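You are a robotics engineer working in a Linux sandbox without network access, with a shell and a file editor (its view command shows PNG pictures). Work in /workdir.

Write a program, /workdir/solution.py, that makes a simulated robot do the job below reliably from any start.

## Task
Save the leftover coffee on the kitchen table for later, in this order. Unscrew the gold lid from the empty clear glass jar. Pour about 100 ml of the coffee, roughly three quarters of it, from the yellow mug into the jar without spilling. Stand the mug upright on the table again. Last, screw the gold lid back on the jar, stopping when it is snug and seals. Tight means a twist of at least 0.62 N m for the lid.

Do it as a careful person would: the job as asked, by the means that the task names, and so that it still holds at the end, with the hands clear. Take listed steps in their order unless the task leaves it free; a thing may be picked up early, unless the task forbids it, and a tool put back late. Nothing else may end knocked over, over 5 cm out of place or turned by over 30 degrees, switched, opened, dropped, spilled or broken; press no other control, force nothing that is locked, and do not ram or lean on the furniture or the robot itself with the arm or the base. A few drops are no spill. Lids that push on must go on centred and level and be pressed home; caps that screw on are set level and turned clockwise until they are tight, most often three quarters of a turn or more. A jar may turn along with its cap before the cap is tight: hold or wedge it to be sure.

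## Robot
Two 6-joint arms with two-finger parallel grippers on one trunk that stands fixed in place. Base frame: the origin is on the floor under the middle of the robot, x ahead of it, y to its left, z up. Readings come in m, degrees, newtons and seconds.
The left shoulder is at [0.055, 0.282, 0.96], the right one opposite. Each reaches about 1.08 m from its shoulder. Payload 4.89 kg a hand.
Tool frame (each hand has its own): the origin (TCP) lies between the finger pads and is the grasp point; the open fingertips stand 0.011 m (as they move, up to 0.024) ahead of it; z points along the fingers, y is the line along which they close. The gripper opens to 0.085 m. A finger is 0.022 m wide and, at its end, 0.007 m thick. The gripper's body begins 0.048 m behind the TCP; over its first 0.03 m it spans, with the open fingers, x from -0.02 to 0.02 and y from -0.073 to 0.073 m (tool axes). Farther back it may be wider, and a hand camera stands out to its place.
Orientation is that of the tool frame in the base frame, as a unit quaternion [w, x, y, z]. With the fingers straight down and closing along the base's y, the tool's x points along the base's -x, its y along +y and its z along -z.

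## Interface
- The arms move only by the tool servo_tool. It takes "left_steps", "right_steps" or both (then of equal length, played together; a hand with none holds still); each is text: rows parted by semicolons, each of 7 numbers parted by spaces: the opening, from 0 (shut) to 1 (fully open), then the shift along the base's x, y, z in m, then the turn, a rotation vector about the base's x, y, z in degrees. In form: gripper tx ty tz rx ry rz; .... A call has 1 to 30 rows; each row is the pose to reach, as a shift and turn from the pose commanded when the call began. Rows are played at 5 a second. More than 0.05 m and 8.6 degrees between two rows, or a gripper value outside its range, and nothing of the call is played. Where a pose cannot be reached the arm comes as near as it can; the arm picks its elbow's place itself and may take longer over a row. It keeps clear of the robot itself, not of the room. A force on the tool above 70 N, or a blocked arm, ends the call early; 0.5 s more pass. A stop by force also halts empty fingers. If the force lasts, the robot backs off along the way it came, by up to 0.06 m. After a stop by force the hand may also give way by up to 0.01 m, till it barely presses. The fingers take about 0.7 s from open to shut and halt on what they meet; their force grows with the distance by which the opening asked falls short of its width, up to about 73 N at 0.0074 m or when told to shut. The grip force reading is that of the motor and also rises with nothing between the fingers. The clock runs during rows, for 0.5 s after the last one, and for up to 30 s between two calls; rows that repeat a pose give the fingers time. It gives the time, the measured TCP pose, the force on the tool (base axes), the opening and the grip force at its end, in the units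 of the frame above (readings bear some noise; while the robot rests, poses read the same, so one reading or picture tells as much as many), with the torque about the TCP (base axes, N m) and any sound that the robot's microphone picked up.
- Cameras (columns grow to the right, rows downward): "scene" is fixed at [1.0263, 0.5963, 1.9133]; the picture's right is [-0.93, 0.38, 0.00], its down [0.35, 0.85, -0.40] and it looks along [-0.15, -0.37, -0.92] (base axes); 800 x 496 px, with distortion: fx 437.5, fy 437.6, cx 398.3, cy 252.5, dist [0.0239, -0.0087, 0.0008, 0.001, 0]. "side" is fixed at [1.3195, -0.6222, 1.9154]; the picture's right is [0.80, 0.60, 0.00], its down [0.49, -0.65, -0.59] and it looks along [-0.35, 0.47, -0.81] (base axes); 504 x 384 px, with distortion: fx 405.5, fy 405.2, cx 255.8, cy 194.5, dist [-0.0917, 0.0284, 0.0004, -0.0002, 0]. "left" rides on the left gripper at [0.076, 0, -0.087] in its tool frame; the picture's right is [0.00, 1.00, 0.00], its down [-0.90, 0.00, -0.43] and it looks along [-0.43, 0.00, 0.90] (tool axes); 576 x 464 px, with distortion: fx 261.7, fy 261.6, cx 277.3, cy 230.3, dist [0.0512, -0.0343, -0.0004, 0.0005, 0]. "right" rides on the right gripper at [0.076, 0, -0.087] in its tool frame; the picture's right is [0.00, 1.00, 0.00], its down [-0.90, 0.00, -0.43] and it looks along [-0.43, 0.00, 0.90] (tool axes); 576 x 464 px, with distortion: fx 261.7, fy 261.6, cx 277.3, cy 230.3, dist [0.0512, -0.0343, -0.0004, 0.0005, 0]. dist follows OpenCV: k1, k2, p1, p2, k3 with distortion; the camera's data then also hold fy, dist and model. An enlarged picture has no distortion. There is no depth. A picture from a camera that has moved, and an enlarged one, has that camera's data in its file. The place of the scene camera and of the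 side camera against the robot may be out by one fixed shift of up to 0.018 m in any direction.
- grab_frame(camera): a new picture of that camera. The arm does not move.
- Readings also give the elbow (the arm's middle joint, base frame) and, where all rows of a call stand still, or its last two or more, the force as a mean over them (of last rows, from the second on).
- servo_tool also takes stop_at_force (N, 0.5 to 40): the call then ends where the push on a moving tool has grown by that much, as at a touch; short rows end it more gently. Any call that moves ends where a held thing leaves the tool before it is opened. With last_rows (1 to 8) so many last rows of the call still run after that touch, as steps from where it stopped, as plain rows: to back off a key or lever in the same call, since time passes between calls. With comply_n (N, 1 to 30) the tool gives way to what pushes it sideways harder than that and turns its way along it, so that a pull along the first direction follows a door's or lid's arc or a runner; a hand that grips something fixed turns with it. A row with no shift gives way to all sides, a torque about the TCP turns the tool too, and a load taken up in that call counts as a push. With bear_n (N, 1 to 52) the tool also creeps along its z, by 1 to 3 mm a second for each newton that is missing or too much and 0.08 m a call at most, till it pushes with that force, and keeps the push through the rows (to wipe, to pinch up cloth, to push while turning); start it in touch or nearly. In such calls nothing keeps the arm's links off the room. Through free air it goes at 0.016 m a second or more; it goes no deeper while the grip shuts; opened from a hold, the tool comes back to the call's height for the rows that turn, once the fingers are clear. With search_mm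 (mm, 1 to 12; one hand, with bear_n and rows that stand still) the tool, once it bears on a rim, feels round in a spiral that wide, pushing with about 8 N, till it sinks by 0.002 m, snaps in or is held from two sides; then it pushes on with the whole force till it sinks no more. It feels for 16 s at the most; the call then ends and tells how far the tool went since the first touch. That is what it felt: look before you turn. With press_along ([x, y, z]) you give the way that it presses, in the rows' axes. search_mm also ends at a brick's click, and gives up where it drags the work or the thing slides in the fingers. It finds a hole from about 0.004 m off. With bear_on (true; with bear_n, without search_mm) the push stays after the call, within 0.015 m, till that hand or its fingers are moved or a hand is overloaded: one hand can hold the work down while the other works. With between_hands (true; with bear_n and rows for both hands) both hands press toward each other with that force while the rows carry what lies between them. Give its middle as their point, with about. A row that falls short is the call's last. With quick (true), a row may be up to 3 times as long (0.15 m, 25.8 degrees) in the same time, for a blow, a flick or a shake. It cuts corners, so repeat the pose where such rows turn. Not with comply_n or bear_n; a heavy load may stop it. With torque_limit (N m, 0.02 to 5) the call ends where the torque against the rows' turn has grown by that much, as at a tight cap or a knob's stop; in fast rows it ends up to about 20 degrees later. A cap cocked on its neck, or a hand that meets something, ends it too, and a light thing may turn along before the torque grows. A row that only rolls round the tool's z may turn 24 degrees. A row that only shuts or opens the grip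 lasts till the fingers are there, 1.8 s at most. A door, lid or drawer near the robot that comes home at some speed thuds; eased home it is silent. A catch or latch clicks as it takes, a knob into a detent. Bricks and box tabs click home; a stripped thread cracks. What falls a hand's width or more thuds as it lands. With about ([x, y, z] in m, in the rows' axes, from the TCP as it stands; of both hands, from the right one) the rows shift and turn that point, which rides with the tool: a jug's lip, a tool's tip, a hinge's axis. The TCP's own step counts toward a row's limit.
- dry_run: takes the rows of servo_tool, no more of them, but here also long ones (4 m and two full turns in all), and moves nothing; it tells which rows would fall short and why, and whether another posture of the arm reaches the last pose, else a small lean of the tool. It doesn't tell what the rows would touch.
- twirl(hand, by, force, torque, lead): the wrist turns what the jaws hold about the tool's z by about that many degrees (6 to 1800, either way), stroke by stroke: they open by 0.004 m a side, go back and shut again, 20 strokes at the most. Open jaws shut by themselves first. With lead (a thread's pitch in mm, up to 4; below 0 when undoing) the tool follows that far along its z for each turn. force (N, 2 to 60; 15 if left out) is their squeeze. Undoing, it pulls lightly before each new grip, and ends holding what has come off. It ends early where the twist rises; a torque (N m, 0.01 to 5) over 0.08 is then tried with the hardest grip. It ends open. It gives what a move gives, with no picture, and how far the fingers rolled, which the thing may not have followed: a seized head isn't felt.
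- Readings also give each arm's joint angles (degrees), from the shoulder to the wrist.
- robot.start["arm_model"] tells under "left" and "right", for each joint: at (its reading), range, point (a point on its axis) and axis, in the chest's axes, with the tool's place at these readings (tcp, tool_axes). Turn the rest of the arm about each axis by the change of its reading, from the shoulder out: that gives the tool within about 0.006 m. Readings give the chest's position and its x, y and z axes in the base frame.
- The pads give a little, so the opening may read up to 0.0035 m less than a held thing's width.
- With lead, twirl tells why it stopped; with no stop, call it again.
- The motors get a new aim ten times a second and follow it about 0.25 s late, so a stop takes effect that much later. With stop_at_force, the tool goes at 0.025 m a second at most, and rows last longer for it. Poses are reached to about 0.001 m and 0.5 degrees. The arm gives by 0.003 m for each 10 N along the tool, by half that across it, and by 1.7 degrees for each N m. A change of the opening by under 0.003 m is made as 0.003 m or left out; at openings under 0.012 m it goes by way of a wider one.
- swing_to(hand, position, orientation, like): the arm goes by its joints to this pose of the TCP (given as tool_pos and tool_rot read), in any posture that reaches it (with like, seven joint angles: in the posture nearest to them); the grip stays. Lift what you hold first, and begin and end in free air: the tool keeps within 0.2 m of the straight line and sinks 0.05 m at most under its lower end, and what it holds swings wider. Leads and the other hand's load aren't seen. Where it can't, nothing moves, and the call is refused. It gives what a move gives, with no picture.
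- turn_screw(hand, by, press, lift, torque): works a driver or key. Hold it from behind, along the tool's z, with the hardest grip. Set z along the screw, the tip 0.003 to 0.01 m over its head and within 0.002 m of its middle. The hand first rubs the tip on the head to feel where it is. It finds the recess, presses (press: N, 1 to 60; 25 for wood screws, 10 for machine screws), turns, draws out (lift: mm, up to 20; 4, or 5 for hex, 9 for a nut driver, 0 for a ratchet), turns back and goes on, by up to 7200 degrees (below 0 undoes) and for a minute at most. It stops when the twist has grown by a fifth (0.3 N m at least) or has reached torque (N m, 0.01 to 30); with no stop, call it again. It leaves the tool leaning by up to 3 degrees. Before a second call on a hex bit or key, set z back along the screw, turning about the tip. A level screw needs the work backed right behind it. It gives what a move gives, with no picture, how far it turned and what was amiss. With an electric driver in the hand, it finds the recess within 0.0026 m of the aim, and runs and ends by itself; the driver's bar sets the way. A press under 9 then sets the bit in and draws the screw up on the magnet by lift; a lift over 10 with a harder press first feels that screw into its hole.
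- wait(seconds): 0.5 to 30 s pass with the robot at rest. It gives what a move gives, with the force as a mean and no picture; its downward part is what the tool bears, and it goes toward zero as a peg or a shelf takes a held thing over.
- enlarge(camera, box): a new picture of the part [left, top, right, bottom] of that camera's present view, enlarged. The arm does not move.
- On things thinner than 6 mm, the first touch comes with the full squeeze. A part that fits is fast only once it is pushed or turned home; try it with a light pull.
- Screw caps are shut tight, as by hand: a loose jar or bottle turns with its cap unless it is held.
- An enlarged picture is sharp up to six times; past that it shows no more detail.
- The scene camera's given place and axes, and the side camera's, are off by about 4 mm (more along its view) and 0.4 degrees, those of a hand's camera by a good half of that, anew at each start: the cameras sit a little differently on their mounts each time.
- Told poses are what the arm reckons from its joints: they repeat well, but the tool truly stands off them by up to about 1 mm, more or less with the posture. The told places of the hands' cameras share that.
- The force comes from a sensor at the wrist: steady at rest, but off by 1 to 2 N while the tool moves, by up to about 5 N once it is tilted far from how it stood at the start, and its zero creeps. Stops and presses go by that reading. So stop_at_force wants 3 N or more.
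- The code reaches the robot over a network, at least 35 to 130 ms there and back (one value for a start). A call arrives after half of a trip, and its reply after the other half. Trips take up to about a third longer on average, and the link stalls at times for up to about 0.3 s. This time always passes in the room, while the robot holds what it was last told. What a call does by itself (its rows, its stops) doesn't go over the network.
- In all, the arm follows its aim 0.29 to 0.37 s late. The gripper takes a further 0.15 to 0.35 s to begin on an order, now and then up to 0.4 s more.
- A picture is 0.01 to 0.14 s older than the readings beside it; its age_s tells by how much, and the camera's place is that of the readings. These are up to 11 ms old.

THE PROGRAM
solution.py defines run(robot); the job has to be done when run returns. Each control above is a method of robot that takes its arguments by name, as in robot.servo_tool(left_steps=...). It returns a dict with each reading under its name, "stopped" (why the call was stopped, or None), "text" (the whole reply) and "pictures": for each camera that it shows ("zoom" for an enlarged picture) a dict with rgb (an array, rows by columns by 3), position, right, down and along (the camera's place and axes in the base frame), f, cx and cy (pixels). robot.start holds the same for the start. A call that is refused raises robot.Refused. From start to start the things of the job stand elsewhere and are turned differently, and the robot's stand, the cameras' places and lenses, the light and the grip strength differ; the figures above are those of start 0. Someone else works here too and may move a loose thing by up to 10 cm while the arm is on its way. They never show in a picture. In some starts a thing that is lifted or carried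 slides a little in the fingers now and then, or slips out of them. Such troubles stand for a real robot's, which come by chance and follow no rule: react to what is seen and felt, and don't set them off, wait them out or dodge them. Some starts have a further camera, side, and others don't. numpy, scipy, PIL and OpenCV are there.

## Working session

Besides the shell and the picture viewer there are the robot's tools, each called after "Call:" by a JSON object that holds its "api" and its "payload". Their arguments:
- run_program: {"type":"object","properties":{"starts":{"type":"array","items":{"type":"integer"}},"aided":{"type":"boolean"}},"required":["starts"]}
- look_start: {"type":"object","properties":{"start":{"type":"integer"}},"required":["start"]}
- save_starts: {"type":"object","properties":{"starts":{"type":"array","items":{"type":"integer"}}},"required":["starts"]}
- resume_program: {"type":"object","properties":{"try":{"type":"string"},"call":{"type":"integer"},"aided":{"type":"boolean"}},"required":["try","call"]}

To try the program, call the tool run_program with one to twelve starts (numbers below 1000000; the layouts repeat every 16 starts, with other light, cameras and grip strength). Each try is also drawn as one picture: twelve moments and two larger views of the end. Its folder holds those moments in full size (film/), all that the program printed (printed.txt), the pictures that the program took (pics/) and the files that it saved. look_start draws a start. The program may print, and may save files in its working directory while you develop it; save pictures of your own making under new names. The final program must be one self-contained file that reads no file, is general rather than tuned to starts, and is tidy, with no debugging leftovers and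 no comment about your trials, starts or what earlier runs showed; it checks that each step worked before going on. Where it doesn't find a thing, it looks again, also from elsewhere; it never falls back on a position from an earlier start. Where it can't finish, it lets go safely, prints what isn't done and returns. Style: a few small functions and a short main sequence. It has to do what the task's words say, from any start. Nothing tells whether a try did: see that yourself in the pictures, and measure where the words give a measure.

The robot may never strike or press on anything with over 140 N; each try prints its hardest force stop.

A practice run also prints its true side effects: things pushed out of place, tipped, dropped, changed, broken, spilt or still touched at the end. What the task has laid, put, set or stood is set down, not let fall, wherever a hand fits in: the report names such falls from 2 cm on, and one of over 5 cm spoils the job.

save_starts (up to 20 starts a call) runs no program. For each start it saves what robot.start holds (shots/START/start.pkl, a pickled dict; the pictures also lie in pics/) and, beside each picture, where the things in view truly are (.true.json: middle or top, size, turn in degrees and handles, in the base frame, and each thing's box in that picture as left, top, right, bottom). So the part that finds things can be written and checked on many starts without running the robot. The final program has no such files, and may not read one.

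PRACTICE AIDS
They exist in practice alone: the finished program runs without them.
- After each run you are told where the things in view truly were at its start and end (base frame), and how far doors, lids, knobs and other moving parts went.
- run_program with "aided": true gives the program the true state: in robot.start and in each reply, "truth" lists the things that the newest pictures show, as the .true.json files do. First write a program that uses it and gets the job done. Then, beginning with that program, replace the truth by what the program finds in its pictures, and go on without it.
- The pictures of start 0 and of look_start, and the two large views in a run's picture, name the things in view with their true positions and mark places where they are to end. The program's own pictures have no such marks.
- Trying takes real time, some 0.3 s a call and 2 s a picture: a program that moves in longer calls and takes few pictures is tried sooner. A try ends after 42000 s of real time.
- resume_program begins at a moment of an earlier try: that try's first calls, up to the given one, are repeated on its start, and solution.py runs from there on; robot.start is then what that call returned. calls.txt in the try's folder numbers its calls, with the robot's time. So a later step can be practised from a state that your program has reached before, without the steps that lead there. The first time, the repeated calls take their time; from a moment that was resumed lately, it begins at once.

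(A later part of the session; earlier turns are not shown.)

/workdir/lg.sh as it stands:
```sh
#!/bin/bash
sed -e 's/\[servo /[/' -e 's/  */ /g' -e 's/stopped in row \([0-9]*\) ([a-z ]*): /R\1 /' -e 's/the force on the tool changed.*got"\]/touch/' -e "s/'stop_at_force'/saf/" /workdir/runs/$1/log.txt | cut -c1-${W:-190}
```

```bash
cd /workdir && cat -n main.py
```

```text
     1	"""Unscrew a jar, pour 100 ml of coffee into it from a mug, and screw it shut again.
     2	
     3	The right hand works the lid while the left hand steadies the jar. The left hand
     4	pours while the right hand holds the jar clear of the tablecloth. Things are found
     5	with the hands' cameras. A step that goes wrong is begun again with empty hands.
     6	Lengths are in metres and angles in degrees.
     7	"""
     8	from contextlib import suppress
     9	
    10	import numpy as np
    11	from scipy import ndimage, optimize
    12	from scipy.spatial.transform import Rotation
    13	
    14	POUR_ML, TIGHT_NM, MISHAPS = 100, 0.8, 8
    15	
    16	UP = np.array([0.0, 0.0, 1.0])
    17	TABLE = 0.751                               # height of the table top with its cloth
    18	JAR_HEIGHT, JAR_WIDTH, JAR_MOUTH, JAR_BORE = 0.099, 0.073, 0.028, 0.0355
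    19	RING_HEIGHT, CAPPED_HEIGHT = 0.078, 0.102   # the gold ring on the jar's neck; the lid's top
    20	LID_HEIGHT, LID_WIDTH = 0.015, 0.0625
    21	MUG_HEIGHT, MUG_WIDTH, MUG_BORE, MUG_DEPTH = 0.096, 0.073, 0.0325, 0.094
    22	
    23	CAMERA = np.array([0.076, 0.0, -0.087])     # a hand's camera in its tool frame
    24	JAR_PITCH, JAR_LIFT, POUR_HEADING = 8, 0.018, -100
    25	LID_REACH = np.array([0.06, -0.42, 0.0]), 0.875     # middle and radius of where the hands
    26	MUG_REACH = np.array([0.15, 0.315, 0.0]), 0.91      # can turn the lid, take the mug and pour
    27	POUR_REACH = np.array([0.09, 0.59, 0.0]), 0.89
    28	
    29	
    30	class Failed(Exception):
    31	    """A step did not work."""
    32	
    33	
    34	# ---------------------------------------------------------------- geometry
    35	
    36	def level(heading):
    37	    """Level unit vector(s) toward a heading."""
    38	    a = np.radians(heading)
    39	    return np.stack([np.cos(a), np.sin(a), 0 * a], axis=-1)
    40	
    41	
    42	def heading_of(vector):
    43	    return float(np.degrees(np.arctan2(vector[1], vector[0])))
    44	
    45	
    46	def aim(heading, pitch):
    47	    """Tool orientation with the fingers toward a heading and pitched down."""
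    48	    return Rotation.from_euler("ZYZ", [heading, 90 + pitch, 180], degrees=True)
    49	
    50	
    51	def at_height(point, height):
    52	    """The place over a point at a height above the table."""
    53	    return np.array([point[0], point[1], TABLE + height])
    54	
    55	
    56	def apart(a, b):
    57	    """Level distance(s) between points."""
    58	    return np.linalg.norm((a - b)[..., :2], axis=-1)
    59	
    60	
    61	def within(reach, points):
    62	    """How far points lie inside a hand's reach."""
    63	    return reach[1] - apart(points, reach[0])
    64	
    65	
    66	def grid(span, step):
    67	    """All shifts within +-span along x, y and z."""
    68	    axes = [step * np.arange(-round(s / step), round(s / step) + 1) for s in span]
    69	    return np.stack(np.meshgrid(*axes, indexing="ij"), axis=-1)
    70	
    71	
    72	# ------------------------------------------------------------------ vision
    73	
    74	def sample(pic, image, points):
    75	    """Values of an image where the camera sees these points."""
    76	    rays = points - pic["position"]
    77	    x, y = (rays @ pic[axis] / (rays @ pic["along"]) for axis in ("right", "down"))
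    78	    k1, k2, p1, p2, k3 = pic.get("dist", np.zeros(5))
    79	    r2 = np.minimum(x * x + y * y, 2.5)
    80	    gain = 1 + r2 * (k1 + r2 * (k2 + r2 * k3))
    81	    u = pic["cx"] + pic["f"] * (x * gain + 2 * p1 * x * y + p2 * (r2 + 2 * x * x))
    82	    v = pic["cy"] + pic.get("fy", pic["f"]) * (y * gain + 2 * p2 * x * y + p1 * (r2 + 2 * y * y))
    83	    return ndimage.map_coordinates(image, [v, u], order=1, mode="nearest")
    84	
    85	
    86	def darkness(pic):
    87	    return -np.sqrt(pic["rgb"].max(axis=2) / 255 + 0.05)
    88	
    89	
    90	def goldness(pic):
    91	    green, blue = pic["rgb"][..., 1].astype(float), pic["rgb"][..., 2]
    92	    return (green - blue) / (green + blue + 20)
    93	
    94	
    95	def fit_outline(pic, image, points, inward, span, contrast, or_falls=False):
    96	    """Shift an outline within +-span until the image rises inward (or falls) all along it.
    97	
    98	    Returns the shift and a score of up to 1.
    99	    """
   100	    def score(shifts, gap):
   101	        places = points + shifts[..., None, :]
   102	        rise = sample(pic, image, places + gap * inward) - sample(pic, image, places - gap * inward)
   103	        return np.tanh((abs(rise) if or_falls else rise) / contrast).mean(axis=-1)
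   104	
   105	    pixel = np.linalg.norm(points.mean(axis=0) - pic["position"]) / pic["f"]
   106	    step, free = max(2 * pixel, max(span) / 80), np.array(span) > 0
   107	    shifts = grid(span, step).reshape(-1, 3)
   108	    best = shifts[score(shifts, step).argmax()]
   109	    for gap in (2 * pixel, pixel):
   110	        options = {"initial_simplex": np.vstack([best, best + step * np.eye(3)]), "xatol": 3e-5}
   111	        best = free * optimize.minimize(lambda s: -score(free * s, gap), best,
   112	                                        method="Nelder-Mead", options=options).x
   113	    return best, float(score(best, 2 * pixel))
   114	
   115	
   116	# The round things: feature, its contrast, least score, and the radii of their
   117	# edges (negative where the feature lies outside the edge).
   118	CIRCLES = {
   119	    "lid": (goldness, 0.15, 0.75, [0.0307]),
   120	    "near lid": (goldness, 0.15, 0.5, [0.0307]),
   121	    "ring": (goldness, 0.1, 0.56, [0.0315, -0.0285]),     # gold ring on the jar's neck
   122	    "coffee": (darkness, 0.25, 0.55, [MUG_BORE]),
   123	    "near coffee": (darkness, 0.07, 0.5, [MUG_BORE]),
   124	    "rim": (darkness, 0.1, 0.27, [0.0344, -0.0362]),      # the mug's white rim
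   125	    "held rim": (darkness, 0.2, 0.45, [0.0357]),          # from close by it is part lit, part shaded
   126	}
   127	
   128	
   129	def find_circle(pic, kind, near, span):
   130	    """Middle of a level round thing within +-span of a point, or None."""
   131	    feature, contrast, least, radii = CIRCLES[kind]
   132	    out = level(np.arange(0, 360, 7.5))
   133	    points = near + np.vstack([abs(r) * out for r in radii])
   134	    inward = np.vstack([-np.sign(r) * out for r in radii])
   135	    if "lid" in kind:       # toward the camera its lower edge is the outline
   136	        points[:, 2] -= 0.003 + 0.014 * (out @ (pic["position"] - near) > 0.01)
   137	    shift, score = fit_outline(pic, feature(pic), points, inward, span, contrast, kind == "held rim")
   138	    return near + shift if score > least else None
   139	
   140	
   141	def expect(pic, kind, near, span):
   142	    """Middle of a round thing that has to be within +-span of a point."""
   143	    found = find_circle(pic, kind, near, span)
   144	    if found is None or np.any(abs(found - near) > np.add(span, 0.001)):
   145	        raise Failed(f"the {kind.split()[-1]} is not where it should be")
   146	    return found
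   147	
   148	
   149	def find_handle(pic, mug):
   150	    """Heading of the mug's handle: a bright bar with dark sides."""
   151	    headings = np.arange(0, 360, 2)
   152	    out, dark = level(headings)[:, None], darkness(pic)
   153	    bar = at_height(mug, 0.08) + np.linspace(0.042, 0.058, 9)[:, None] * out
   154	    middle = sample(pic, dark, bar)
   155	    sides = sum(np.max([sample(pic, dark, bar + side * width * np.cross(UP, out))
   156	                        for width in (0.003, 0.004, 0.005)], axis=0) for side in (-1, 1))
   157	    return headings[(np.median(sides - 2 * middle, axis=1) - 2 * middle.std(axis=1)).argmax()]
   158	
   159	
   160	def find_fingers(pic, pos, rot):
   161	    """How far the open pads seem shifted in the tool frame, and the fit's score."""
   162	    edges = [([x, 0.0426, 0.0115], [0, 1, 0]) for x in np.linspace(-0.008, 0.008, 8)]
   163	    edges += [([-0.011, 0.0426, z], [0, 1, 0]) for z in np.linspace(-0.018, 0.006, 8)]
   164	    edges += [([0.011, y, 0.0115], [0, 0, -1.2]) for y in np.linspace(0.0436, 0.0476, 5)]
   165	    edges = np.vstack([edges, np.array(edges) * [1, -1, 1]])
   166	    shift, score = fit_outline(pic, darkness(pic), pos + rot.apply(edges[:, 0]),
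   167	                               rot.apply(edges[:, 1]), [0.009] * 3, 0.3)
   168	    return rot.inv().apply(shift), score
   169	
   170	
   171	def jar_ml(pic, jar):
   172	    """What the jar holds, from the height of the dark column in a side view, or None."""
   173	    toward = heading_of(pic["position"] - jar) + np.arange(-55, 56, 5)
   174	    near, far, dark = JAR_BORE * level(toward), -JAR_BORE * level(toward), darkness(pic)
   175	    foot = at_height(jar, 0.003)
   176	    shift, foot_score = fit_outline(pic, dark, foot + near, UP, [0.008, 0.008, 0], 0.2)
   177	    surface = foot + shift + 0.022 * UP + np.vstack([near, far])
   178	    rise, score = fit_outline(pic, dark, surface, -UP, [0, 0, 0.016], 0.2)
   179	    return 1e6 * np.pi * JAR_BORE ** 2 * (0.022 + rise[2]) if min(foot_score, score) > 0.5 else None
   180	
   181	
   182	class Table:
   183	    """Where the things stand, and how much bare table there is around each spot."""
   184	
   185	    STEP = 0.003
   186	
   187	    def __init__(self):
   188	        self.jar = self.lid = self.mug = self.handle = self.coffee_ml = self.spots = self.room = None
   189	
   190	    def chart(self, views):
   191	        """Tell the table top from the floor by colour, and from raised things by parallax."""
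   192	        self.spots = at_height((self.jar + self.mug) / 2, 0) + grid([0.3, 0.3, 0], self.STEP)[:, :, 0]
   193	        first, second = (np.log([ndimage.gaussian_filter(sample(pic, colour + 20.0, self.spots), 1)
   194	                                 for colour in np.moveaxis(pic["rgb"], 2, 0)]) for pic in views)
   195	        change, red = first - second, first[0] - first[1]
   196	        raised = abs(change - np.median(change, axis=(1, 2), keepdims=True)).max(axis=0) > 0.12
   197	        for pic in views:       # the jar is no obstacle to itself
   198	            for lean in (0, 0.15, 0.3):
   199	                raised &= apart(self.spots, self.jar + lean * (self.jar - pic["position"])) > 0.055
   200	        floor = red - np.percentile(red, 30) > 0.42
   201	        taken = ndimage.binary_opening(raised | floor, np.ones((2, 2)))
   202	        self.room = self.STEP * ndimage.distance_transform_edt(np.pad(~taken, 1))[1:-1, 1:-1]
   203	
   204	    def mug_gap(self, points):
   205	        """Level distance(s) to the mug's body or handle."""
   206	        return np.minimum(apart(points, self.mug) - MUG_WIDTH / 2,
   207	                          apart(points, self.mug + 0.056 * level(self.handle)) - 0.012)
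   208	
   209	    def best_spot(self, near, *margins):
   210	        """The spot nearest to a point at which all margins hold."""
   211	        margin = np.min(margins, axis=0)
   212	        cost = apart(self.spots, near) - 20 * np.minimum(margin, 0)
   213	        best = np.unravel_index(cost.argmin(), cost.shape)
   214	        if margin[best] < -0.015:
   215	            raise Failed("there is no free spot on the table")
   216	        return self.spots[best]
   217	
   218	
   219	# -------------------------------------------------------------------- arms
   220	
   221	class Arm:
   222	    """One arm, moved by absolute poses. Both arms share the newest readings."""
   223	
   224	    def __init__(self, robot, side, readings):
   225	        self.robot, self.side, self.readings = robot, side, readings
   226	        self.sign = 1 if side == "left" else -1
   227	        self.width, self.home = 1.0, None
   228	        self.view = aim(-55 * self.sign, 64.5)      # turns the camera straight down
   229	        self.camera_error, self.camera_score = np.zeros(3), 0.56
   230	
   231	    def read(self, name):
   232	        return np.array(self.readings[f"{self.side}_{name}"])
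   233	
   234	    @property
   235	    def pos(self):
   236	        return self.read("tool_pos")
   237	
   238	    @property
   239	    def rot(self):
   240	        return Rotation.from_quat(np.roll(self.read("tool_rot"), -1))
   241	
   242	    def call(self, control, **arguments):
   243	        try:
   244	            reply = getattr(self.robot, control)(**arguments)
   245	        except self.robot.Refused as refusal:
   246	            raise Failed(f"the {self.side} arm refused ({refusal})") from refusal
   247	        self.readings.update(reply)
   248	        return reply
   249	
   250	    def play(self, poses, **options):
   251	        """Pass through poses, five a second. False if the motion was stopped."""
   252	        pos, rot = self.pos, self.rot
   253	        for first in range(0, len(poses), 30):
   254	            part = poses[first:first + 30]
   255	            rows = ([self.width, *(p - pos), *(r * rot.inv()).as_rotvec(degrees=True)] for p, r in part)
   256	            steps = ";".join(" ".join(f"{value:.5f}" for value in row) for row in rows)
   257	            pos, rot = part[-1]
   258	            stopped = self.call("servo_tool", **{self.side + "_steps": steps}, **options)["stopped"]
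   259	            if stopped or np.linalg.norm(self.pos - pos) > 0.015:
   260	                return False
   261	        return True
   262	
   263	    def reach(self, pos=None, rot=None, step=0.03, turn=8, **options):
   264	        """Go straight toward a pose. False if the motion was stopped."""
   265	        shift = np.zeros(3) if pos is None else pos - self.pos
   266	        spin = np.zeros(3) if rot is None else (rot * self.rot.inv()).as_rotvec(degrees=True)
   267	        rows = int(max(np.linalg.norm(shift) / step, np.linalg.norm(spin) / turn)) + 1
   268	        return self.play([(self.pos + part * shift, Rotation.from_rotvec(part * spin, degrees=True) * self.rot)
   269	                          for part in np.arange(1, rows + 1) / rows], **options)
   270	
   271	    def move(self, pos=None, rot=None, **options):
   272	        """Go straight to a pose through free air."""
   273	        if not self.reach(pos, rot, **options):
   274	            raise Failed(f"the {self.side} arm did not get there ({self.readings['stopped'] or 'out of reach'})")
   275	
   276	    def stand_by(self, sideways):
   277	        """Swing clear of the things, into the posture for grasping from the side or from above."""
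   278	        rot = aim(-12 * self.sign, JAR_PITCH) if sideways else self.view
   279	        joints = [14, 43, 0, 112, 60, -84, 0] if sideways else [14, 30, 0, 90, 140, 65, 140]
   280	        if self.pos[2] < TABLE + 0.24:
   281	            self.reach(at_height(self.pos, 0.25))
   282	        for aside in (0.26, 0.33, 0.4):
   283	            place = np.array([0.58, aside * self.sign, 1.08])
   284	            with suppress(Failed):
   285	                self.call("swing_to", hand=self.side, position=place.tolist(),
< truncated lines 286-384 >
..." else RING_HEIGHT), view)
   385	    heading = jar_heading(hand, table)
   386	    ahead, rot = level(heading), aim(heading, JAR_PITCH)
   387	    grasp = at_height(table.jar, 0.059) - 0.003 * ahead
   388	    for back, above in ((0.17, 0.14), (0.065, 0.015)):
   389	        hand.move(grasp - back * ahead + above * UP, rot)
   390	        expect(eye.look(), kind, table.jar, [0.003, 0.003, 0])
   391	    hand.grasp(grasp, rot, JAR_WIDTH)
   392	    draw_jar_near(hand, table)
   393	    return heading
   394	
   395	
   396	def draw_jar_near(hand, table):
   397	    """Stand the held jar where both hands can work on it and the mug is out of the way."""
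   398	    def margins(points):
   399	        lid = [] if table.lid is None else [apart(points, table.lid) - 0.12]
   400	        return [within(LID_REACH, points), within(POUR_REACH, points), table.mug_gap(points) - 0.065, *lid]
   401	
   402	    if min(margins(table.jar)) > -0.005:
   403	        return
   404	    spot = table.best_spot(table.jar, table.room - 0.048, *margins(table.spots))
   405	    shift = (spot - table.jar) * [1, 1, 0]
   406	    blocked = table.mug_gap(table.jar + np.outer(np.linspace(0.1, 1, 10), shift)).min() < 0.05
   407	    pos, rot = hand.home
   408	    hand.move(pos + (0.12 if blocked else JAR_LIFT) * UP, step=0.015)
   409	    hand.set_down(pos + shift, rot)
   410	    table.jar = table.jar + shift
   411	    if hand.pos[2] > pos[2] + 0.005 or not hand.holds(JAR_WIDTH):
   412	        raise Failed("the jar has slid down in the fingers")
   413	
   414	
   415	def lift_jar(right, left, table, view):
   416	    """Hold the open jar clear of the tablecloth. Returns where its ring then is."""
   417	    hold_jar(right, left, table, "ring", view)
   418	    low = expect(left.look(), "ring", table.jar, [0.015] * 3)
   419	    right.move(right.pos + JAR_LIFT * UP, step=0.006)
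   420	    pic = left.look()
   421	    if expect(pic, "ring", low + 0.012 * UP, [0.015] * 3)[2] < low[2] + JAR_LIFT - 0.005:
   422	        raise Failed("the jar has slid down in the fingers")
   423	    return expect(pic, "ring", table.jar + JAR_LIFT * UP, [0.015, 0.015, 0])
   424	
   425	
   426	# --------------------------------------------------------------------- lid
   427	
   428	def take_lid(right, lid, heading):
   429	    """Find the lid near a place and grip it from above. Returns where it is."""
   430	    lid, _ = search(right, "lid", lid)
   431	    rot = aim(heading(lid), 90)
   432	    right.move(lid + 0.06 * UP, rot)
   433	    expect(right.look(), "near lid", lid, [0.004, 0.004, 0])
   434	    right.grasp(lid + 0.008 * UP, rot, LID_WIDTH)
   435	    return lid
   436	
   437	
   438	def lid_heading(table, lid):
   439	    """The right hand's heading over the lid, with its camera away from the nearest tall thing."""
   440	    away = lid - min(table.mug, table.jar, key=lambda thing: apart(thing, lid))
   441	    return float(np.clip(heading_of(away) % 360, 120, 225))
   442	
   443	
   444	def turn_lid(right, degrees, rise=0.0, rate=8, **options):
   445	    """Roll the right hand about the vertical. False if the motion was stopped."""
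   446	    rot = Rotation.from_euler("z", degrees, degrees=True) * right.rot
   447	    return right.reach(right.pos + rise * UP, rot, turn=rate, **options)
   448	
   449	
   450	def regrip_lid(right, pos, heading):
   451	    """Open a little, roll back to a heading and grip the lid again."""
   452	    if right.holds(LID_WIDTH):
   453	        right.grip(0.86)
   454	        right.move(pos, aim(heading, 90))
   455	        right.grip(0)
   456	    right.home = right.pos, right.rot
   457	    if not right.holds(LID_WIDTH):
   458	        raise Failed("the lid is no longer between the fingers")
   459	
   460	
   461	def unscrew(left, right, table):
   462	    """Undo the lid in quarter turns, under a light pull lest it jam at the thread's end, until it lifts off."""
   463	    heading = hold_jar(left, right, table, "lid") + 135
   464	    table.jar = take_lid(right, at_height(table.jar, CAPPED_HEIGHT), lambda lid: heading)
   465	    for stroke in range(8):
   466	        if right.reach(right.pos + 0.012 * UP, step=0.002, stop_at_force=6):
   467	            return
   468	        left.move(*left.home)       # the pull has raised the jar a little
   469	        turn_lid(right, 90, rise=0.001, torque_limit=0.5 if stroke else 3)
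   470	        regrip_lid(right, at_height(table.jar, CAPPED_HEIGHT + 0.009 + 0.0008 * min(stroke, 3)), heading)
   471	    raise Failed("the lid does not come off")
   472	
   473	
   474	def lay_lid(right, table):
   475	    """Set the lid down on a free spot."""
   476	    right.move(at_height(right.pos, CAPPED_HEIGHT + 0.04))
   477	    spot = table.best_spot(table.jar + [0, -0.18, 0], table.room - 0.06, within(LID_REACH, table.spots),
   478	                           table.mug_gap(table.spots) - 0.08, table.jar[1] - 0.15 - table.spots[..., 1])
   479	    right.set_down(at_height(spot, LID_HEIGHT + 0.008), aim(lid_heading(table, spot), 90))
   480	    table.lid = spot
   481	    right.let_go()
   482	
   483	
   484	def seat_lid(right, table, heading):
   485	    """Fetch the lid and set it level over the jar's neck, feeling for the middle if it lands on the rim."""
   486	    table.jar, _ = search(right, "ring", at_height(table.jar, RING_HEIGHT))
   487	    table.lid = take_lid(right, table.lid, lambda lid: lid_heading(table, lid))
   488	    on_table, seat = right.home, at_height(table.jar, CAPPED_HEIGHT + 0.014)
   489	    right.move(at_height(right.pos, CAPPED_HEIGHT + 0.04))
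   490	    right.set_down(seat, aim(heading + 225, 90))
   491	    for feeling in ({}, {"search_mm": 8}):
   492	        if right.pos[2] > seat[2]:
   493	            right.reach(bear_n=6, **feeling)
   494	    if right.pos[2] > seat[2]:
   495	        right.home = on_table
   496	        right.move(at_height(right.pos, CAPPED_HEIGHT + 0.04))
   497	        raise Failed("the lid does not go over the jar's neck")
   498	
   499	
   500	def tighten(right, heading):
   501	    """Turn the lid clockwise until it resists, then on in small steps until it is tight."""
   502	    for stroke in range(8):
   503	        if not turn_lid(right, -87, rate=6 if stroke < 2 else 3, bear_n=5, torque_limit=0.3):
   504	            break
   505	        regrip_lid(right, at_height(right.pos, CAPPED_HEIGHT + 0.01), heading + 225)
   506	    if stroke < 2:
   507	        raise Failed("the lid jams before it is down")
   508	    for _ in range(15):
   509	        turn_lid(right, -2, rate=1)
   510	        if right.read("torque")[2] > TIGHT_NM:
   511	            print(f"The lid is tight at {right.read('torque')[2]:.2f} N m.")
   512	            return
   513	    raise Failed("the lid does not get tight")
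   514	
   515	
   516	# --------------------------------------------------------------------- mug
   517	
   518	def mug_ml(depth, tilt=0):
   519	    """What the mug holds with the coffee that far under its lip, at a tilt."""
   520	    x = (np.arange(200) + 0.5) / 100 * MUG_BORE - MUG_BORE
   521	    deep = np.maximum(MUG_DEPTH - depth - (MUG_BORE - x) * np.tan(np.radians(tilt)), 0)
   522	    return 1e6 * np.sum(2 * np.sqrt(MUG_BORE ** 2 - x ** 2) * deep) * MUG_BORE / 100
   523	
   524	
   525	def brim_tilt(ml):
   526	    """The tilt at which that much coffee stands at the mug's lip."""
   527	    return min(np.arange(20, 88, 0.1), key=lambda tilt: abs(mug_ml(0, tilt) - ml))
   528	
   529	
   530	class HeldMug:
   531	    """How the mug sits in the left hand and how full it is, seen while it is near upright."""
   532	
   533	    def __init__(self, left):
   534	        pic, ahead = left.look(), left.rot.apply(UP)
   535	        rim = expect(pic, "held rim", left.pos + 0.008 * UP, [0.012, 0.012, 0.028])
   536	        if rim[2] < left.pos[2] + 0.012 or not left.holds(MUG_WIDTH):
   537	            raise Failed("the mug has slid down in the fingers")
   538	        axis = rim - expect(pic, "near coffee", rim - 0.06 * UP, [0.02, 0.02, 0.036])
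   539	        self.ml = mug_ml(np.linalg.norm(axis))
   540	        self.pitch = np.degrees(np.arcsin(-ahead[2]) - np.arctan2(axis @ level(heading_of(ahead)), axis[2]))
   541	        self.rim = left.rot.inv().apply(rim - left.pos)
   542	        self.lip = self.rim + aim(0, self.pitch).inv().apply([0.035, 0, 0])
   543	
   544	    def standing(self, place, heading):
   545	        """Tool pose for the mug standing on the table."""
   546	        rot = aim(heading, self.pitch)
   547	        return at_height(place, MUG_HEIGHT) - rot.apply(self.rim), rot
   548	
   549	    def tilted(self, tilt):
   550	        return aim(POUR_HEADING, self.pitch + tilt)
   551	
   552	    def pouring(self, jar, tilt, gap=0.012, short=0.008):
   553	        """Tool pose for the mug tilted over the lifted jar, with a gap between its wall and the mouth."""
   554	        rot, t = self.tilted(tilt), np.radians(tilt)
   555	        height = JAR_LIFT + JAR_HEIGHT + (gap + (JAR_MOUTH - short) * np.cos(t)) / np.sin(t)
   556	        return at_height(jar, height) - short * level(POUR_HEADING) - rot.apply(self.lip), rot
   557	
   558	
   559	def take_mug(left, table):
   560	    """Grasp the mug from above and behind, with its handle under the palm, and lift it."""
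   561	    table.mug, pic = search(left, "coffee", at_height(table.mug, 0.04))
   562	    table.handle = find_handle(pic, table.mug)
   563	    heading = -50 + np.clip((table.handle - 130 + 180) % 360 - 180, -90, 90) * 0.7
   564	    heading = min(heading, heading_of(table.mug - MUG_REACH[0]) - 8)    # the wrist turns no farther
   565	    pitch = np.interp(within(MUG_REACH, table.mug), [0, 0.04], [45, 55])
   566	    grasp, rot = at_height(table.mug, MUG_HEIGHT - 0.024), aim(heading, pitch)
   567	    left.move(grasp + 0.06 * UP - 0.02 * level(heading), rot)
   568	    expect(left.look(), "rim", at_height(table.mug, MUG_HEIGHT), [0.005, 0.005, 0.015])
   569	    left.grasp(grasp, rot, MUG_WIDTH)
   570	    left.move(grasp + 0.13 * UP, rot, step=0.012)
   571	    return HeldMug(left)
   572	
   573	
   574	def tip_out(left, jar, mug, keep_ml):
   575	    """Pour all but so much in one brisk tilt, since a thin stream would cling to the mug's wall."""
   576	    first, last = brim_tilt(mug.ml), brim_tilt(keep_ml - 10)    # 10 ml are still running at the end
   577	    tilts = [*np.arange(first - 2, last, 7), *[last] * 7, *np.arange(last - 8, first - 17, -8)]
   578	    upright = left.pos, left.rot
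   579	    if left.reach(*mug.pouring(jar, first - 9), step=0.01, turn=3):
   580	        left.play([mug.pouring(jar, tilt) for tilt in tilts])
   581	    left.move(*upright, step=0.015, turn=4)
   582	
   583	
   584	# ------------------------------------------------------------------- steps
   585	
   586	def stand_clear(left, right, table):
   587	    right.stand_by(sideways=False)
   588	    left.stand_by(sideways=True)
   589	
   590	
   591	def survey(left, right, table):
   592	    """Find the jar and the mug, and chart the bare table around them."""
   593	    left.stand_by(sideways=True)
   594	    middle = at_height([0.8, 0.0], 0.04)
   595	    pic = right.look_from(at_height(middle, 0.47))
   596	    guess = find_circle(pic, "coffee", middle, [0.3, 0.3, 0])
   597	    table.mug, close = search(right, "coffee", middle if guess is None else guess)
   598	    table.handle = find_handle(close, table.mug)
   599	    middle = at_height(middle, CAPPED_HEIGHT)
   600	    guess = find_circle(pic, "lid", middle, [0.3, 0.3, 0])
   601	    table.jar, _ = search(right, "lid", middle if guess is None else guess)
   602	    above = at_height((table.jar + table.mug) / 2, 0.47)
   603	    table.chart([right.look_from(above + shift) for shift in ([-0.01, -0.03, 0], [-0.05, -0.11, 0])])
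   604	
   605	
   606	def open_jar(left, right, table):
   607	    """Take the lid off the jar if it is on, and see that it lies on the table."""
   608	    stand_clear(left, right, table)
   609	    ring = at_height(table.jar, RING_HEIGHT)
   610	    if find_circle(right.look_from(ring + 0.25 * UP), "ring", ring, [0.12, 0.12, 0]) is None:
   611	        unscrew(left, right, table)
   612	        lay_lid(right, table)
   613	        left.let_go()
   614	    table.lid, _ = search(right, "lid", at_height(table.jar if table.lid is None else table.lid, LID_HEIGHT))
   615	
   616	
   617	def pour(left, right, table):
   618	    """Pour the coffee, measure it in the jar and top it up if it is too little."""
   619	    right.stand_by(sideways=True)
   620	    left.stand_by(sideways=False)
   621	    mug = take_mug(left, table)
   622	    table.coffee_ml = table.coffee_ml or mug.ml
   623	    for extra_ml in (0, 5, 10):
   624	        ring = lift_jar(right, left, table, mug.tilted(min(brim_tilt(mug.ml) - 15, 42)))
   625	        left.move(rot=mug.tilted(0), turn=5)
   626	        tip_out(left, ring, HeldMug(left), table.coffee_ml - POUR_ML - extra_ml)
   627	        right.set_down(*right.home)
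   628	        right.let_go()
   629	        poured = jar_ml(right.look(), ring) or table.coffee_ml - HeldMug(left).ml
   630	        print(f"The jar holds {poured:.0f} ml of coffee.")
   631	        if poured > 0.9 * POUR_ML:
   632	            return
   633	    raise Failed("too little coffee was poured")
   634	
   635	
   636	def stand_mug(left, right, table):
   637	    """Set the mug down where it was, and see that it stands upright."""
   638	    if left.holds(MUG_WIDTH):
   639	        left.set_down(*HeldMug(left).standing(table.mug, heading_of(left.home[1].apply(UP))))
   640	        left.let_go()
   641	    table.mug, _ = search(left, "rim", at_height(table.mug, MUG_HEIGHT))
   642	
   643	
   644	def close_jar(left, right, table):
   645	    """Screw the lid on. One that sits askew from a first go is taken off again."""
   646	    open_jar(left, right, table)
   647	    heading = hold_jar(left, right, table, "ring")
   648	    seat_lid(right, table, heading)
   649	    tighten(right, heading)
   650	    right.let_go()
   651	    expect(right.look(), "near lid", at_height(table.jar, CAPPED_HEIGHT), [0.01, 0.01, 0])
   652	    left.let_go()
   653	
   654	
   655	def run(robot):
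   656	    readings, table = dict(robot.start), Table()
   657	    left, right = Arm(robot, "left", readings), Arm(robot, "right", readings)
   658	    steps, mishaps = [survey, open_jar, pour, stand_mug, close_jar, stand_clear], 0
   659	    while steps and mishaps < MISHAPS:
   660	        try:
   661	            steps[0](left, right, table)
   662	            steps.pop(0)
   663	        except Failed as problem:
   664	            mishaps += 1
   665	            print(f"Mishap: {problem}.")
   666	            right.recover()
   667	            left.recover()
   668	    if steps:
   669	        print("Not done:", ", ".join(step.__name__.replace("_", " ") for step in steps))
```

```bash
cd /workdir && sed -n 284,386p main.py
```

```text
            with suppress(Failed):
                self.call("swing_to", hand=self.side, position=place.tolist(),
                          orientation=np.roll(rot.as_quat(), 1).tolist(), like=joints)
                return
            self.reach(place)
        raise Failed(f"the {self.side} arm cannot change its posture")

    def grip(self, width):
        self.width = width
        self.play([(self.pos, self.rot)] * 2)

    def holds(self, width):
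        return self.width == 0 and abs(self.read("opening") - width) < 0.004

    def grasp(self, pos, rot, width):
        """Feel forward to a pose and shut the hand on a thing that wide."""
        if self.reach(pos, rot, step=0.005, stop_at_force=8):
            self.grip(0)
            self.home = self.pos, self.rot
        if not self.holds(width):
            raise Failed(f"the {self.side} hand missed its grasp")

    def set_down(self, pos, rot):
        """Lower the held thing until it rests on something, at about this pose."""
        self.move(np.append(pos[:2], max(self.pos[2], pos[2] + 0.01)), rot, step=0.02, turn=5)
        if self.pos[2] > pos[2] + 0.05:
            self.move(pos + 0.045 * UP, rot, step=0.015)
        if self.reach(pos - 0.012 * UP, rot, step=0.003, stop_at_force=4) or self.read("opening") < 0.05:
            raise Failed(f"the {self.side} hand did not feel its load come to rest")
        self.home = self.pos, self.rot

    def let_go(self):
        """Open the hand and draw it back along its fingers."""
        self.grip(1)
        self.home = None
        self.move(self.pos - self.rot.apply(UP) * [0.16, 0.16, 0.08] + 0.02 * UP)

    def recover(self):
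        """Put back what the hand still carries, and get it clear."""
        with suppress(Failed):
            carrying = self.home and self.width == 0 and self.read("opening") > 0.05
            if carrying and np.linalg.norm(self.pos - self.home[0]) > 0.005:
                self.set_down(*self.home)
        with suppress(Failed):
            if self.home or self.pos[2] < TABLE + 0.2:
                self.let_go()

    def look(self):
        """A picture of the hand's camera."""
        pic = dict(self.call("grab_frame", camera=self.side)["pictures"][self.side])
        pic.update({key: np.array(pic[key]) for key in ("position", "right", "down", "along")})
        if self.width == 1 and pic["along"][2] < -0.98:     # the open fingers tell the camera's true place
            error, score = find_fingers(pic, self.pos, self.rot)
            if score > self.camera_score:
                self.camera_error, self.camera_score = error, score
        pic["position"] = pic["position"] - self.rot.apply(self.camera_error)
        return pic

    def look_from(self, place, rot=None):
        """A picture from a place, or from as near as the arm gets."""
        rot = self.view if rot is None else rot
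        self.reach(place - rot.apply(CAMERA), rot, step=0.04 if self.width else 0.02, turn=8 if self.width else 5)
        return self.look()


def search(arm, kind, near, rot=None):
    """Find a round thing from straight above, looking around its last place if need be."""
    for offset in ([0, 0, 0.23], [0, 0, 0.38], [0.1, 0, 0.38], [0, -0.15, 0.38], [0, 0.15, 0.38], [-0.1, 0, 0.38]):
        place, view = near, near + offset
        for _ in range(4):
            pic = arm.look_from(at_height(view, max(view[2] - TABLE, 0.32)), rot)
            found = find_circle(pic, kind, place, [0.02, 0.02, 0])
            if found is None:
                found = find_circle(pic, kind, place, [0.8 * (pic["position"][2] - near[2])] * 2 + [0])
            if found is None:
                break
            if apart(found, view) < 0.02 and view[2] - near[2] < 0.3:
                return found, pic
            place, view = found, found + 0.23 * UP
    raise Failed(f"the {kind} is not to be seen")


# --------------------------------------------------------------------- jar

def jar_heading(hand, table):
    """A hand's heading to the jar, turned as far as it takes to miss the mug."""
    outline = np.array([[0.02, 0.05], [0, 0.052], [-0.02, 0.058], [-0.04, 0.072], [-0.06, 0.077],
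                        [-0.09, 0.077], [-0.12, 0.077], [-0.16, 0.077], [-0.1, 0], [-0.2, 0]])

    def cost(heading):
        points = [table.jar + ahead * level(heading) + side * aside * level(heading + 90)
                  for ahead, aside in outline for side in (-1, 1)]
        return abs(heading - best) + 1e4 * max(0, 0.012 - table.mug_gap(np.array(points)).min())

    best = heading_of(table.jar - [0.3, 0.11 + 0.09 * hand.sign, 0])
    return min(best + np.arange(-48, 43, 3), key=cost) if hand.side == "left" else best


def hold_jar(hand, eye, table, kind, view=None):
    """Take the jar by its side with one hand, under the other hand's camera. Returns the heading."""
    table.jar, _ = search(eye, kind, at_height(table.jar, CAPPED_HEIGHT if kind == "lid" else RING_HEIGHT), view)
    heading = jar_heading(hand, table)
    ahead, rot = level(heading), aim(heading, JAR_PITCH)
```

```bash
cd /workdir && W=260 bash lg.sh 038_start69 | sed -n 1,90p; cat runs/038_start69/printed.txt; ls runs/038_start69
```

```text
layout 5 seat_off(0.0025, 0)
[swing l t=4.1] p=[0.58 0.2598 1.08 ] f=[ 1. -0.9 -0.4] mz=0.1 o=0.0853 jar[0.747,0.106,0.8] -83/2 lid[0.746,0.107,0.845] -83/2 mug[0.87,-0.008,0.8] 130/0
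[r t=8.0] p=[ 0.782 -0.0247 1.11 ] f=[ 0.6 -0.2 -0.1] mz=0.09 o=0.0853 jar[0.747,0.106,0.8] -83/2 lid[0.746,0.107,0.845] -83/2 mug[0.87,-0.008,0.8] 130/0
 pic r #1
 find_fingers [-6.6 4.9 6.1] 0.41
 find_circle coffee [ 0.8884 -0.0218 0.791 ] 0.76
[r t=10.2] p=[ 0.8711 -0.0479 0.9599] f=[ 1.1 0.3 -0.1] mz=0.08 o=0.0853 jar[0.747,0.106,0.8] -83/2 lid[0.746,0.107,0.845] -83/2 mug[0.87,-0.008,0.8] 130/0
 pic r #2
 find_fingers [-1.3 2.3 1. ] 0.68
 find_circle coffee [ 0.88 -0.0192 0.791 ] 0.84
 find_handle 128
 find_circle lid [0.7472 0.1053 0.853 ] 0.95
[r t=12.2] p=[0.7287 0.0794 0.9717] f=[ 1.5 -0.2 -0.2] mz=0.12 o=0.0853 jar[0.747,0.106,0.8] -83/2 lid[0.746,0.107,0.845] -83/2 mug[0.87,-0.008,0.8] 130/0
 pic r #3
 find_fingers [-0.6 2.1 0.7] 0.4
 find_circle lid [0.7456 0.107 0.853 ] 0.98
[r t=14.0] p=[ 0.7851 -0.0114 1.1098] f=[ 0.9 0. -0.9] mz=0.06 o=0.0853 jar[0.747,0.106,0.8] -83/2 lid[0.746,0.107,0.845] -83/2 mug[0.87,-0.008,0.8] 130/0
 pic r #4
 find_fingers [-8. 5.5 7.5] 0.39
[r t=15.4] p=[ 0.7448 -0.0915 1.11 ] f=[ 1.3 0. -0.4] mz=0.11 o=0.0853 jar[0.747,0.106,0.8] -83/2 lid[0.746,0.107,0.845] -83/2 mug[0.87,-0.008,0.8] 130/0
 pic r #5
 find_fingers [-1.4 2.2 1. ] 0.54
[swing r t=17.2] p=[ 0.5797 -0.2602 1.0803] f=[ 1.1 -0.5 0. ] mz=0.12 o=0.0853 jar[0.747,0.106,0.8] -83/2 lid[0.746,0.107,0.845] -83/2 mug[0.87,-0.008,0.8] 130/0
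[swing l t=18.1] p=[0.5801 0.2601 1.0801] f=[ 0.9 -0.8 -0.7] mz=0.07 o=0.0853 jar[0.747,0.106,0.8] -83/2 lid[0.746,0.107,0.845] -83/2 mug[0.87,-0.008,0.8] 130/0
[r t=20.7] p=[0.7271 0.0821 0.9677] f=[ 0.8 -0.2 0.1] mz=0.09 o=0.0853 jar[0.747,0.106,0.8] -83/2 lid[0.746,0.107,0.845] -83/2 mug[0.87,-0.008,0.8] 130/0
 pic r #6
 find_fingers [-1.5 2.4 1.3] 0.43
 find_circle ring None 0.31
== unscrew
== hold_jar
[r t=22.0] p=[0.7286 0.0808 0.9714] f=[ 1. -0.1 -0.3] mz=0.1 o=0.0853 jar[0.747,0.106,0.8] -83/2 lid[0.746,0.107,0.845] -83/2 mug[0.87,-0.008,0.8] 130/0
 pic r #7
 find_fingers [-0.4 1.9 0.8] 0.41
 find_circle lid [0.7455 0.1073 0.853 ] 0.98
[l t=24.0] p=[0.5758 0.1425 0.9494] f=[ 1.3 -1.1 -0.5] mz=0.14 o=0.0853 jar[0.747,0.106,0.8] -83/2 lid[0.746,0.107,0.845] -83/2 mug[0.87,-0.008,0.8] 130/0
 pic r #8
 find_fingers [-0.5 2. 1. ] 0.39
 find_circle lid [0.7456 0.1073 0.853 ] 0.98
[l t=26.0] p=[0.6795 0.1208 0.8253] f=[ 1.5 -0.6 -0.6] mz=0.07 o=0.0853 jar[0.747,0.106,0.8] -83/2 lid[0.746,0.107,0.845] -83/2 mug[0.87,-0.008,0.8] 130/0
 pic r #9
 find_fingers [-0.4 2.1 1. ] 0.38
 find_circle lid [0.7456 0.1073 0.853 ] 0.98
[l t=29.6] p=[0.7423 0.1083 0.8101] f=[ 1.3 -0.7 -0.7] mz=0.08 o=0.0853 {saf: 8} jar[0.747,0.106,0.8] -83/2 lid[0.746,0.107,0.845] -83/2 mug[0.87,-0.008,0.8] 130/0
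[l t=31.9] p=[0.7421 0.1084 0.8101] f=[ 0.8 -0.6 -0.5] mz=0.08 o=0.0727 jar[0.748,0.107,0.8] -82/2 lid[0.747,0.108,0.845] -82/2 mug[0.87,-0.008,0.8] 130/0
[r t=32.8] p=[0.7272 0.0818 0.9718] f=[ 1.1 -0.1 -0.8] mz=0.11 o=0.0853 jar[0.748,0.107,0.8] -82/2 lid[0.747,0.108,0.845] -82/2 mug[0.87,-0.008,0.8] 130/0
 pic r #10
 find_fingers [-8.3 6. 9.8] 0.36
 find_circle lid [0.7462 0.1086 0.853 ] 0.97
[r t=35.6] p=[0.746 0.1086 0.9131] f=[-0.1 0. 0.6] mz=0.0 o=0.0853 jar[0.748,0.107,0.8] -82/2 lid[0.747,0.108,0.845] -82/2 mug[0.87,-0.008,0.8] 130/0
 pic r #11
 find_circle near lid [0.7459 0.1086 0.853 ] 0.89
[r t=38.6] p=[0.7463 0.1088 0.8609] f=[ 0.1 -0.1 0.2] mz=0.01 o=0.0853 {saf: 8} jar[0.748,0.107,0.8] -82/2 lid[0.748,0.108,0.845] -82/2 mug[0.87,-0.008,0.8] 130/0
[r t=41.1] p=[0.7469 0.1087 0.8615] f=[0.2 0.2 0.3] mz=0.02 o=0.0615 jar[0.748,0.107,0.8] -82/2 lid[0.747,0.108,0.845] -82/2 mug[0.87,-0.008,0.8] 130/0
[r t=42.6] p=[0.7472 0.1089 0.8626] f=[ 0. 0.4 -2.2] mz=0.01 o=0.0615 {saf: 6} ["R5 touch jar[0.748,0.107,0.801] -82/2 lid[0.748,0.108,0.846] -82/2 mug[0.87,-0.008,0.8] 130/0
[l t=43.5] p=[0.7423 0.1083 0.8104] f=[ 0.9 -0.7 0. ] mz=0.08 o=0.0727 jar[0.748,0.107,0.8] -82/2 lid[0.748,0.108,0.845] -82/2 mug[0.87,-0.008,0.8] 130/0
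[r t=47.0] p=[0.7466 0.108 0.8626] f=[ 0.1 -1.9 -1.7] mz=-0.08 o=0.0615 {'torque_limit': 3} jar[0.748,0.107,0.8] -82/1 lid[0.747,0.108,0.846] 8/1 mug[0.87,-0.008,0.8] 130/0
[r t=48.4] p=[0.7465 0.1088 0.864 ] f=[0.1 0.3 0.2] mz=0.0 o=0.0735 jar[0.748,0.107,0.8] -82/2 lid[0.747,0.108,0.846] 7/2 mug[0.87,-0.008,0.8] 130/0
[r t=51.5] p=[0.7466 0.1087 0.8622] f=[ 0.3 -0.2 -0.2] mz=0.01 o=0.0735 jar[0.748,0.107,0.8] -82/2 lid[0.747,0.108,0.846] 7/2 mug[0.87,-0.008,0.8] 130/0
[r t=53.8] p=[0.7468 0.1087 0.8624] f=[ 0. -0.6 2.9] mz=0.0 o=0.0628 jar[0.748,0.107,0.8] -82/2 lid[0.747,0.108,0.846] 7/2 mug[0.87,-0.008,0.8] 130/0
[r t=55.4] p=[0.7469 0.1088 0.8642] f=[-0.1 0.3 -1.6] mz=0.01 o=0.0628 {saf: 6} ["R5 touch jar[0.748,0.107,0.801] -82/2 lid[0.748,0.108,0.847] 7/2 mug[0.87,-0.008,0.8] 130/0
[l t=56.2] p=[0.7423 0.1082 0.8105] f=[ 0.9 -0.7 -0.1] mz=0.09 o=0.0727 jar[0.748,0.107,0.801] -82/2 lid[0.748,0.108,0.847] 7/2 mug[0.87,-0.008,0.8] 130/0
[r t=59.3] p=[0.7467 0.1081 0.8642] f=[ 1.2 -2.3 -2.4] mz=-0.07 o=0.0628 {'torque_limit': 0.5} jar[0.748,0.107,0.8] -82/1 lid[0.747,0.108,0.847] 97/1 mug[0.87,-0.008,0.8] 130/0
[r t=60.8] p=[0.7465 0.1081 0.8651] f=[0.2 0.1 0. ] mz=0.01 o=0.0735 jar[0.748,0.107,0.8] -82/2 lid[0.747,0.108,0.847] 97/2 mug[0.87,-0.008,0.8] 130/0
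[r t=63.9] p=[0.7464 0.1088 0.8631] f=[ 0.1 -0.1 0.1] mz=0.01 o=0.0735 jar[0.748,0.107,0.8] -82/2 lid[0.747,0.108,0.847] 97/2 mug[0.87,-0.008,0.8] 130/0
[r t=66.2] p=[0.7467 0.109 0.8635] f=[ 0.5 -0.1 2.5] mz=0.0 o=0.0615 jar[0.748,0.106,0.8] -82/2 lid[0.747,0.108,0.847] 97/2 mug[0.87,-0.008,0.8] 130/0
[r t=67.7] p=[0.7468 0.1091 0.8655] f=[ 0.6 0.3 -2.1] mz=0.0 o=0.0615 {saf: 6} ["R5 touch jar[0.748,0.106,0.801] -82/2 lid[0.747,0.108,0.848] 97/2 mug[0.87,-0.008,0.8] 130/0
[l t=68.6] p=[0.7421 0.1079 0.8108] f=[ 0.7 -1.2 -0.1] mz=0.14 o=0.0727 jar[0.748,0.106,0.801] -82/2 lid[0.747,0.108,0.848] 97/2 mug[0.87,-0.008,0.8] 130/0
[r t=71.7] p=[0.7462 0.1082 0.8654] f=[-0.1 -2.1 -1.6] mz=-0.08 o=0.0615 {'torque_limit': 0.5} jar[0.748,0.108,0.8] -82/1 lid[0.747,0.108,0.848] -173/1 mug[0.87,-0.008,0.8] 130/0
[r t=73.1] p=[0.746 0.1089 0.8662] f=[-0.1 0.2 -0.1] mz=0.01 o=0.0735 jar[0.748,0.107,0.8] -82/2 lid[0.747,0.108,0.848] -173/2 mug[0.87,-0.008,0.8] 130/0
[r t=76.2] p=[0.7464 0.1093 0.8638] f=[0.3 0.3 0.3] mz=-0.01 o=0.0735 jar[0.748,0.107,0.8] -82/2 lid[0.747,0.108,0.848] -173/2 mug[0.87,-0.008,0.8] 130/0
[r t=78.5] p=[0.7465 0.1093 0.8642] f=[ 0.3 0.3 -0.2] mz=-0.01 o=0.0628 jar[0.748,0.107,0.8] -82/2 lid[0.747,0.108,0.848] -173/2 mug[0.87,-0.008,0.8] 130/0
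[r t=80.0] p=[0.7466 0.1089 0.8657] f=[ 0. 0.1 -1.8] mz=0.0 o=0.0628 {saf: 6} ["R5 touch jar[0.748,0.107,0.801] -82/2 lid[0.747,0.108,0.849] -173/2 mug[0.87,-0.008,0.8] 130/0
[l t=80.9] p=[0.7422 0.1083 0.8106] f=[ 0.8 -0.7 -0.2] mz=0.07 o=0.0727 jar[0.748,0.107,0.801] -82/2 lid[0.747,0.108,0.848] -173/2 mug[0.87,-0.008,0.8] 130/0
[r t=84.0] p=[0.7466 0.1087 0.8663] f=[ 0. -0.1 0. ] mz=0.01 o=0.0628 {'torque_limit': 0.5} jar[0.748,0.107,0.8] -82/2 lid[0.747,0.109,0.85] -83/2 mug[0.87,-0.008,0.8] 130/0
[r t=85.5] p=[0.7466 0.1087 0.8663] f=[0.1 0.3 0.1] mz=0.0 o=0.0735 jar[0.748,0.107,0.8] -83/2 lid[0.723,0.101,0.845] -76/49 mug[0.87,-0.008,0.8] 130/0
[r t=88.5] p=[0.7492 0.1027 0.866 ] f=[ 5.1 -14.3 2.6] mz=0.59 o=0.0735 jar[0.746,0.11,0.8] -84/3 lid[0.713,0.116,0.835] -87/69 mug[0.87,-0.008,0.8] 130/0
[r t=90.4] p=[0.7462 0.1091 0.865 ] f=[0.1 0.3 0.5] mz=0.01 o=0.0 jar[0.748,0.107,0.8] -83/1 lid[0.715,0.117,0.835] -105/71 mug[0.87,-0.008,0.8] 130/0
== recover right
[r t=92.5] p=[0.746 0.1091 0.8646] f=[0.6 0.1 0. ] mz=0.01 o=0.0853 jar[0.748,0.107,0.8] -84/1 lid[0.714,0.117,0.834] -107/72 mug[0.87,-0.008,0.8] 130/0
[r t=94.0] p=[0.7461 0.1079 0.965 ] f=[ 0.2 0.4 -0.4] mz=-0.01 o=0.0853 jar[0.748,0.107,0.8] -84/1 lid[0.714,0.117,0.834] -106/72 mug[0.87,-0.008,0.8] 130/0
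== recover left
[l t=95.5] p=[0.7418 0.1082 0.8102] f=[ 0.9 -1.1 -0.9] mz=0.13 o=0.0853 jar[0.747,0.107,0.8] -84/2 lid[0.698,0.118,0.782] -100/82 mug[0.87,-0.008,0.8] 130/0
[l t=97.3] p=[0.5868 0.1403 0.8414] f=[ 1.3 -1.1 -1.2] mz=0.12 o=0.0853 ['heard: thud'] jar[0.747,0.107,0.8] -84/2 mug[0.87,-0.008,0.8] 130/0
[r t=98.5] p=[0.7455 0.1083 1.0008] f=[-0.1 -0.3 -0.2] mz=0.01 o=0.0853 jar[0.747,0.107,0.8] -84/2 mug[0.87,-0.008,0.8] 130/0
[swing r t=101.1] p=[ 0.5801 -0.2602 1.08 ] f=[ 0.7 0.1 -0.2] mz=0.09 o=0.0853 jar[0.747,0.107,0.8] -84/2 mug[0.87,-0.008,0.8] 130/0
[l t=103.0] p=[0.5866 0.1405 1.0019] f=[ 1. -0.9 -0.7] mz=0.1 o=0.0853 jar[0.747,0.107,0.8] -84/2 mug[0.87,-0.008,0.8] 130/0
[swing l t=104.3] p=[0.5799 0.2601 1.08 ] f=[ 1.3 -1.1 -0.9] mz=0.12 o=0.0853 jar[0.747,0.107,0.8] -84/2 mug[0.87,-0.008,0.8] 130/0
[r t=107.0] p=[0.7277 0.0829 0.9676] f=[ 1.2 -0.4 -0.7] mz=0.12 o=0.0853 jar[0.747,0.107,0.8] -84/2 mug[0.87,-0.008,0.8] 130/0
 pic r #12
 find_fingers [-0.3 2.2 1.4] 0.41
Mishap: the lid is no longer between the fingers.
Mishap: the lid is not to be seen.
Mishap: the lid is not to be seen.
Mishap: the lid is not to be seen.
Mishap: the lid is not to be seen.
Mishap: the lid is not to be seen.
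Mishap: the lid is not to be seen.
Mishap: the lid is not to be seen.
Not done: open jar, pour, stand mug, close jar, stand clear
calls.txt
film
film.png
log.txt
pics
printed.txt
solution.py
```

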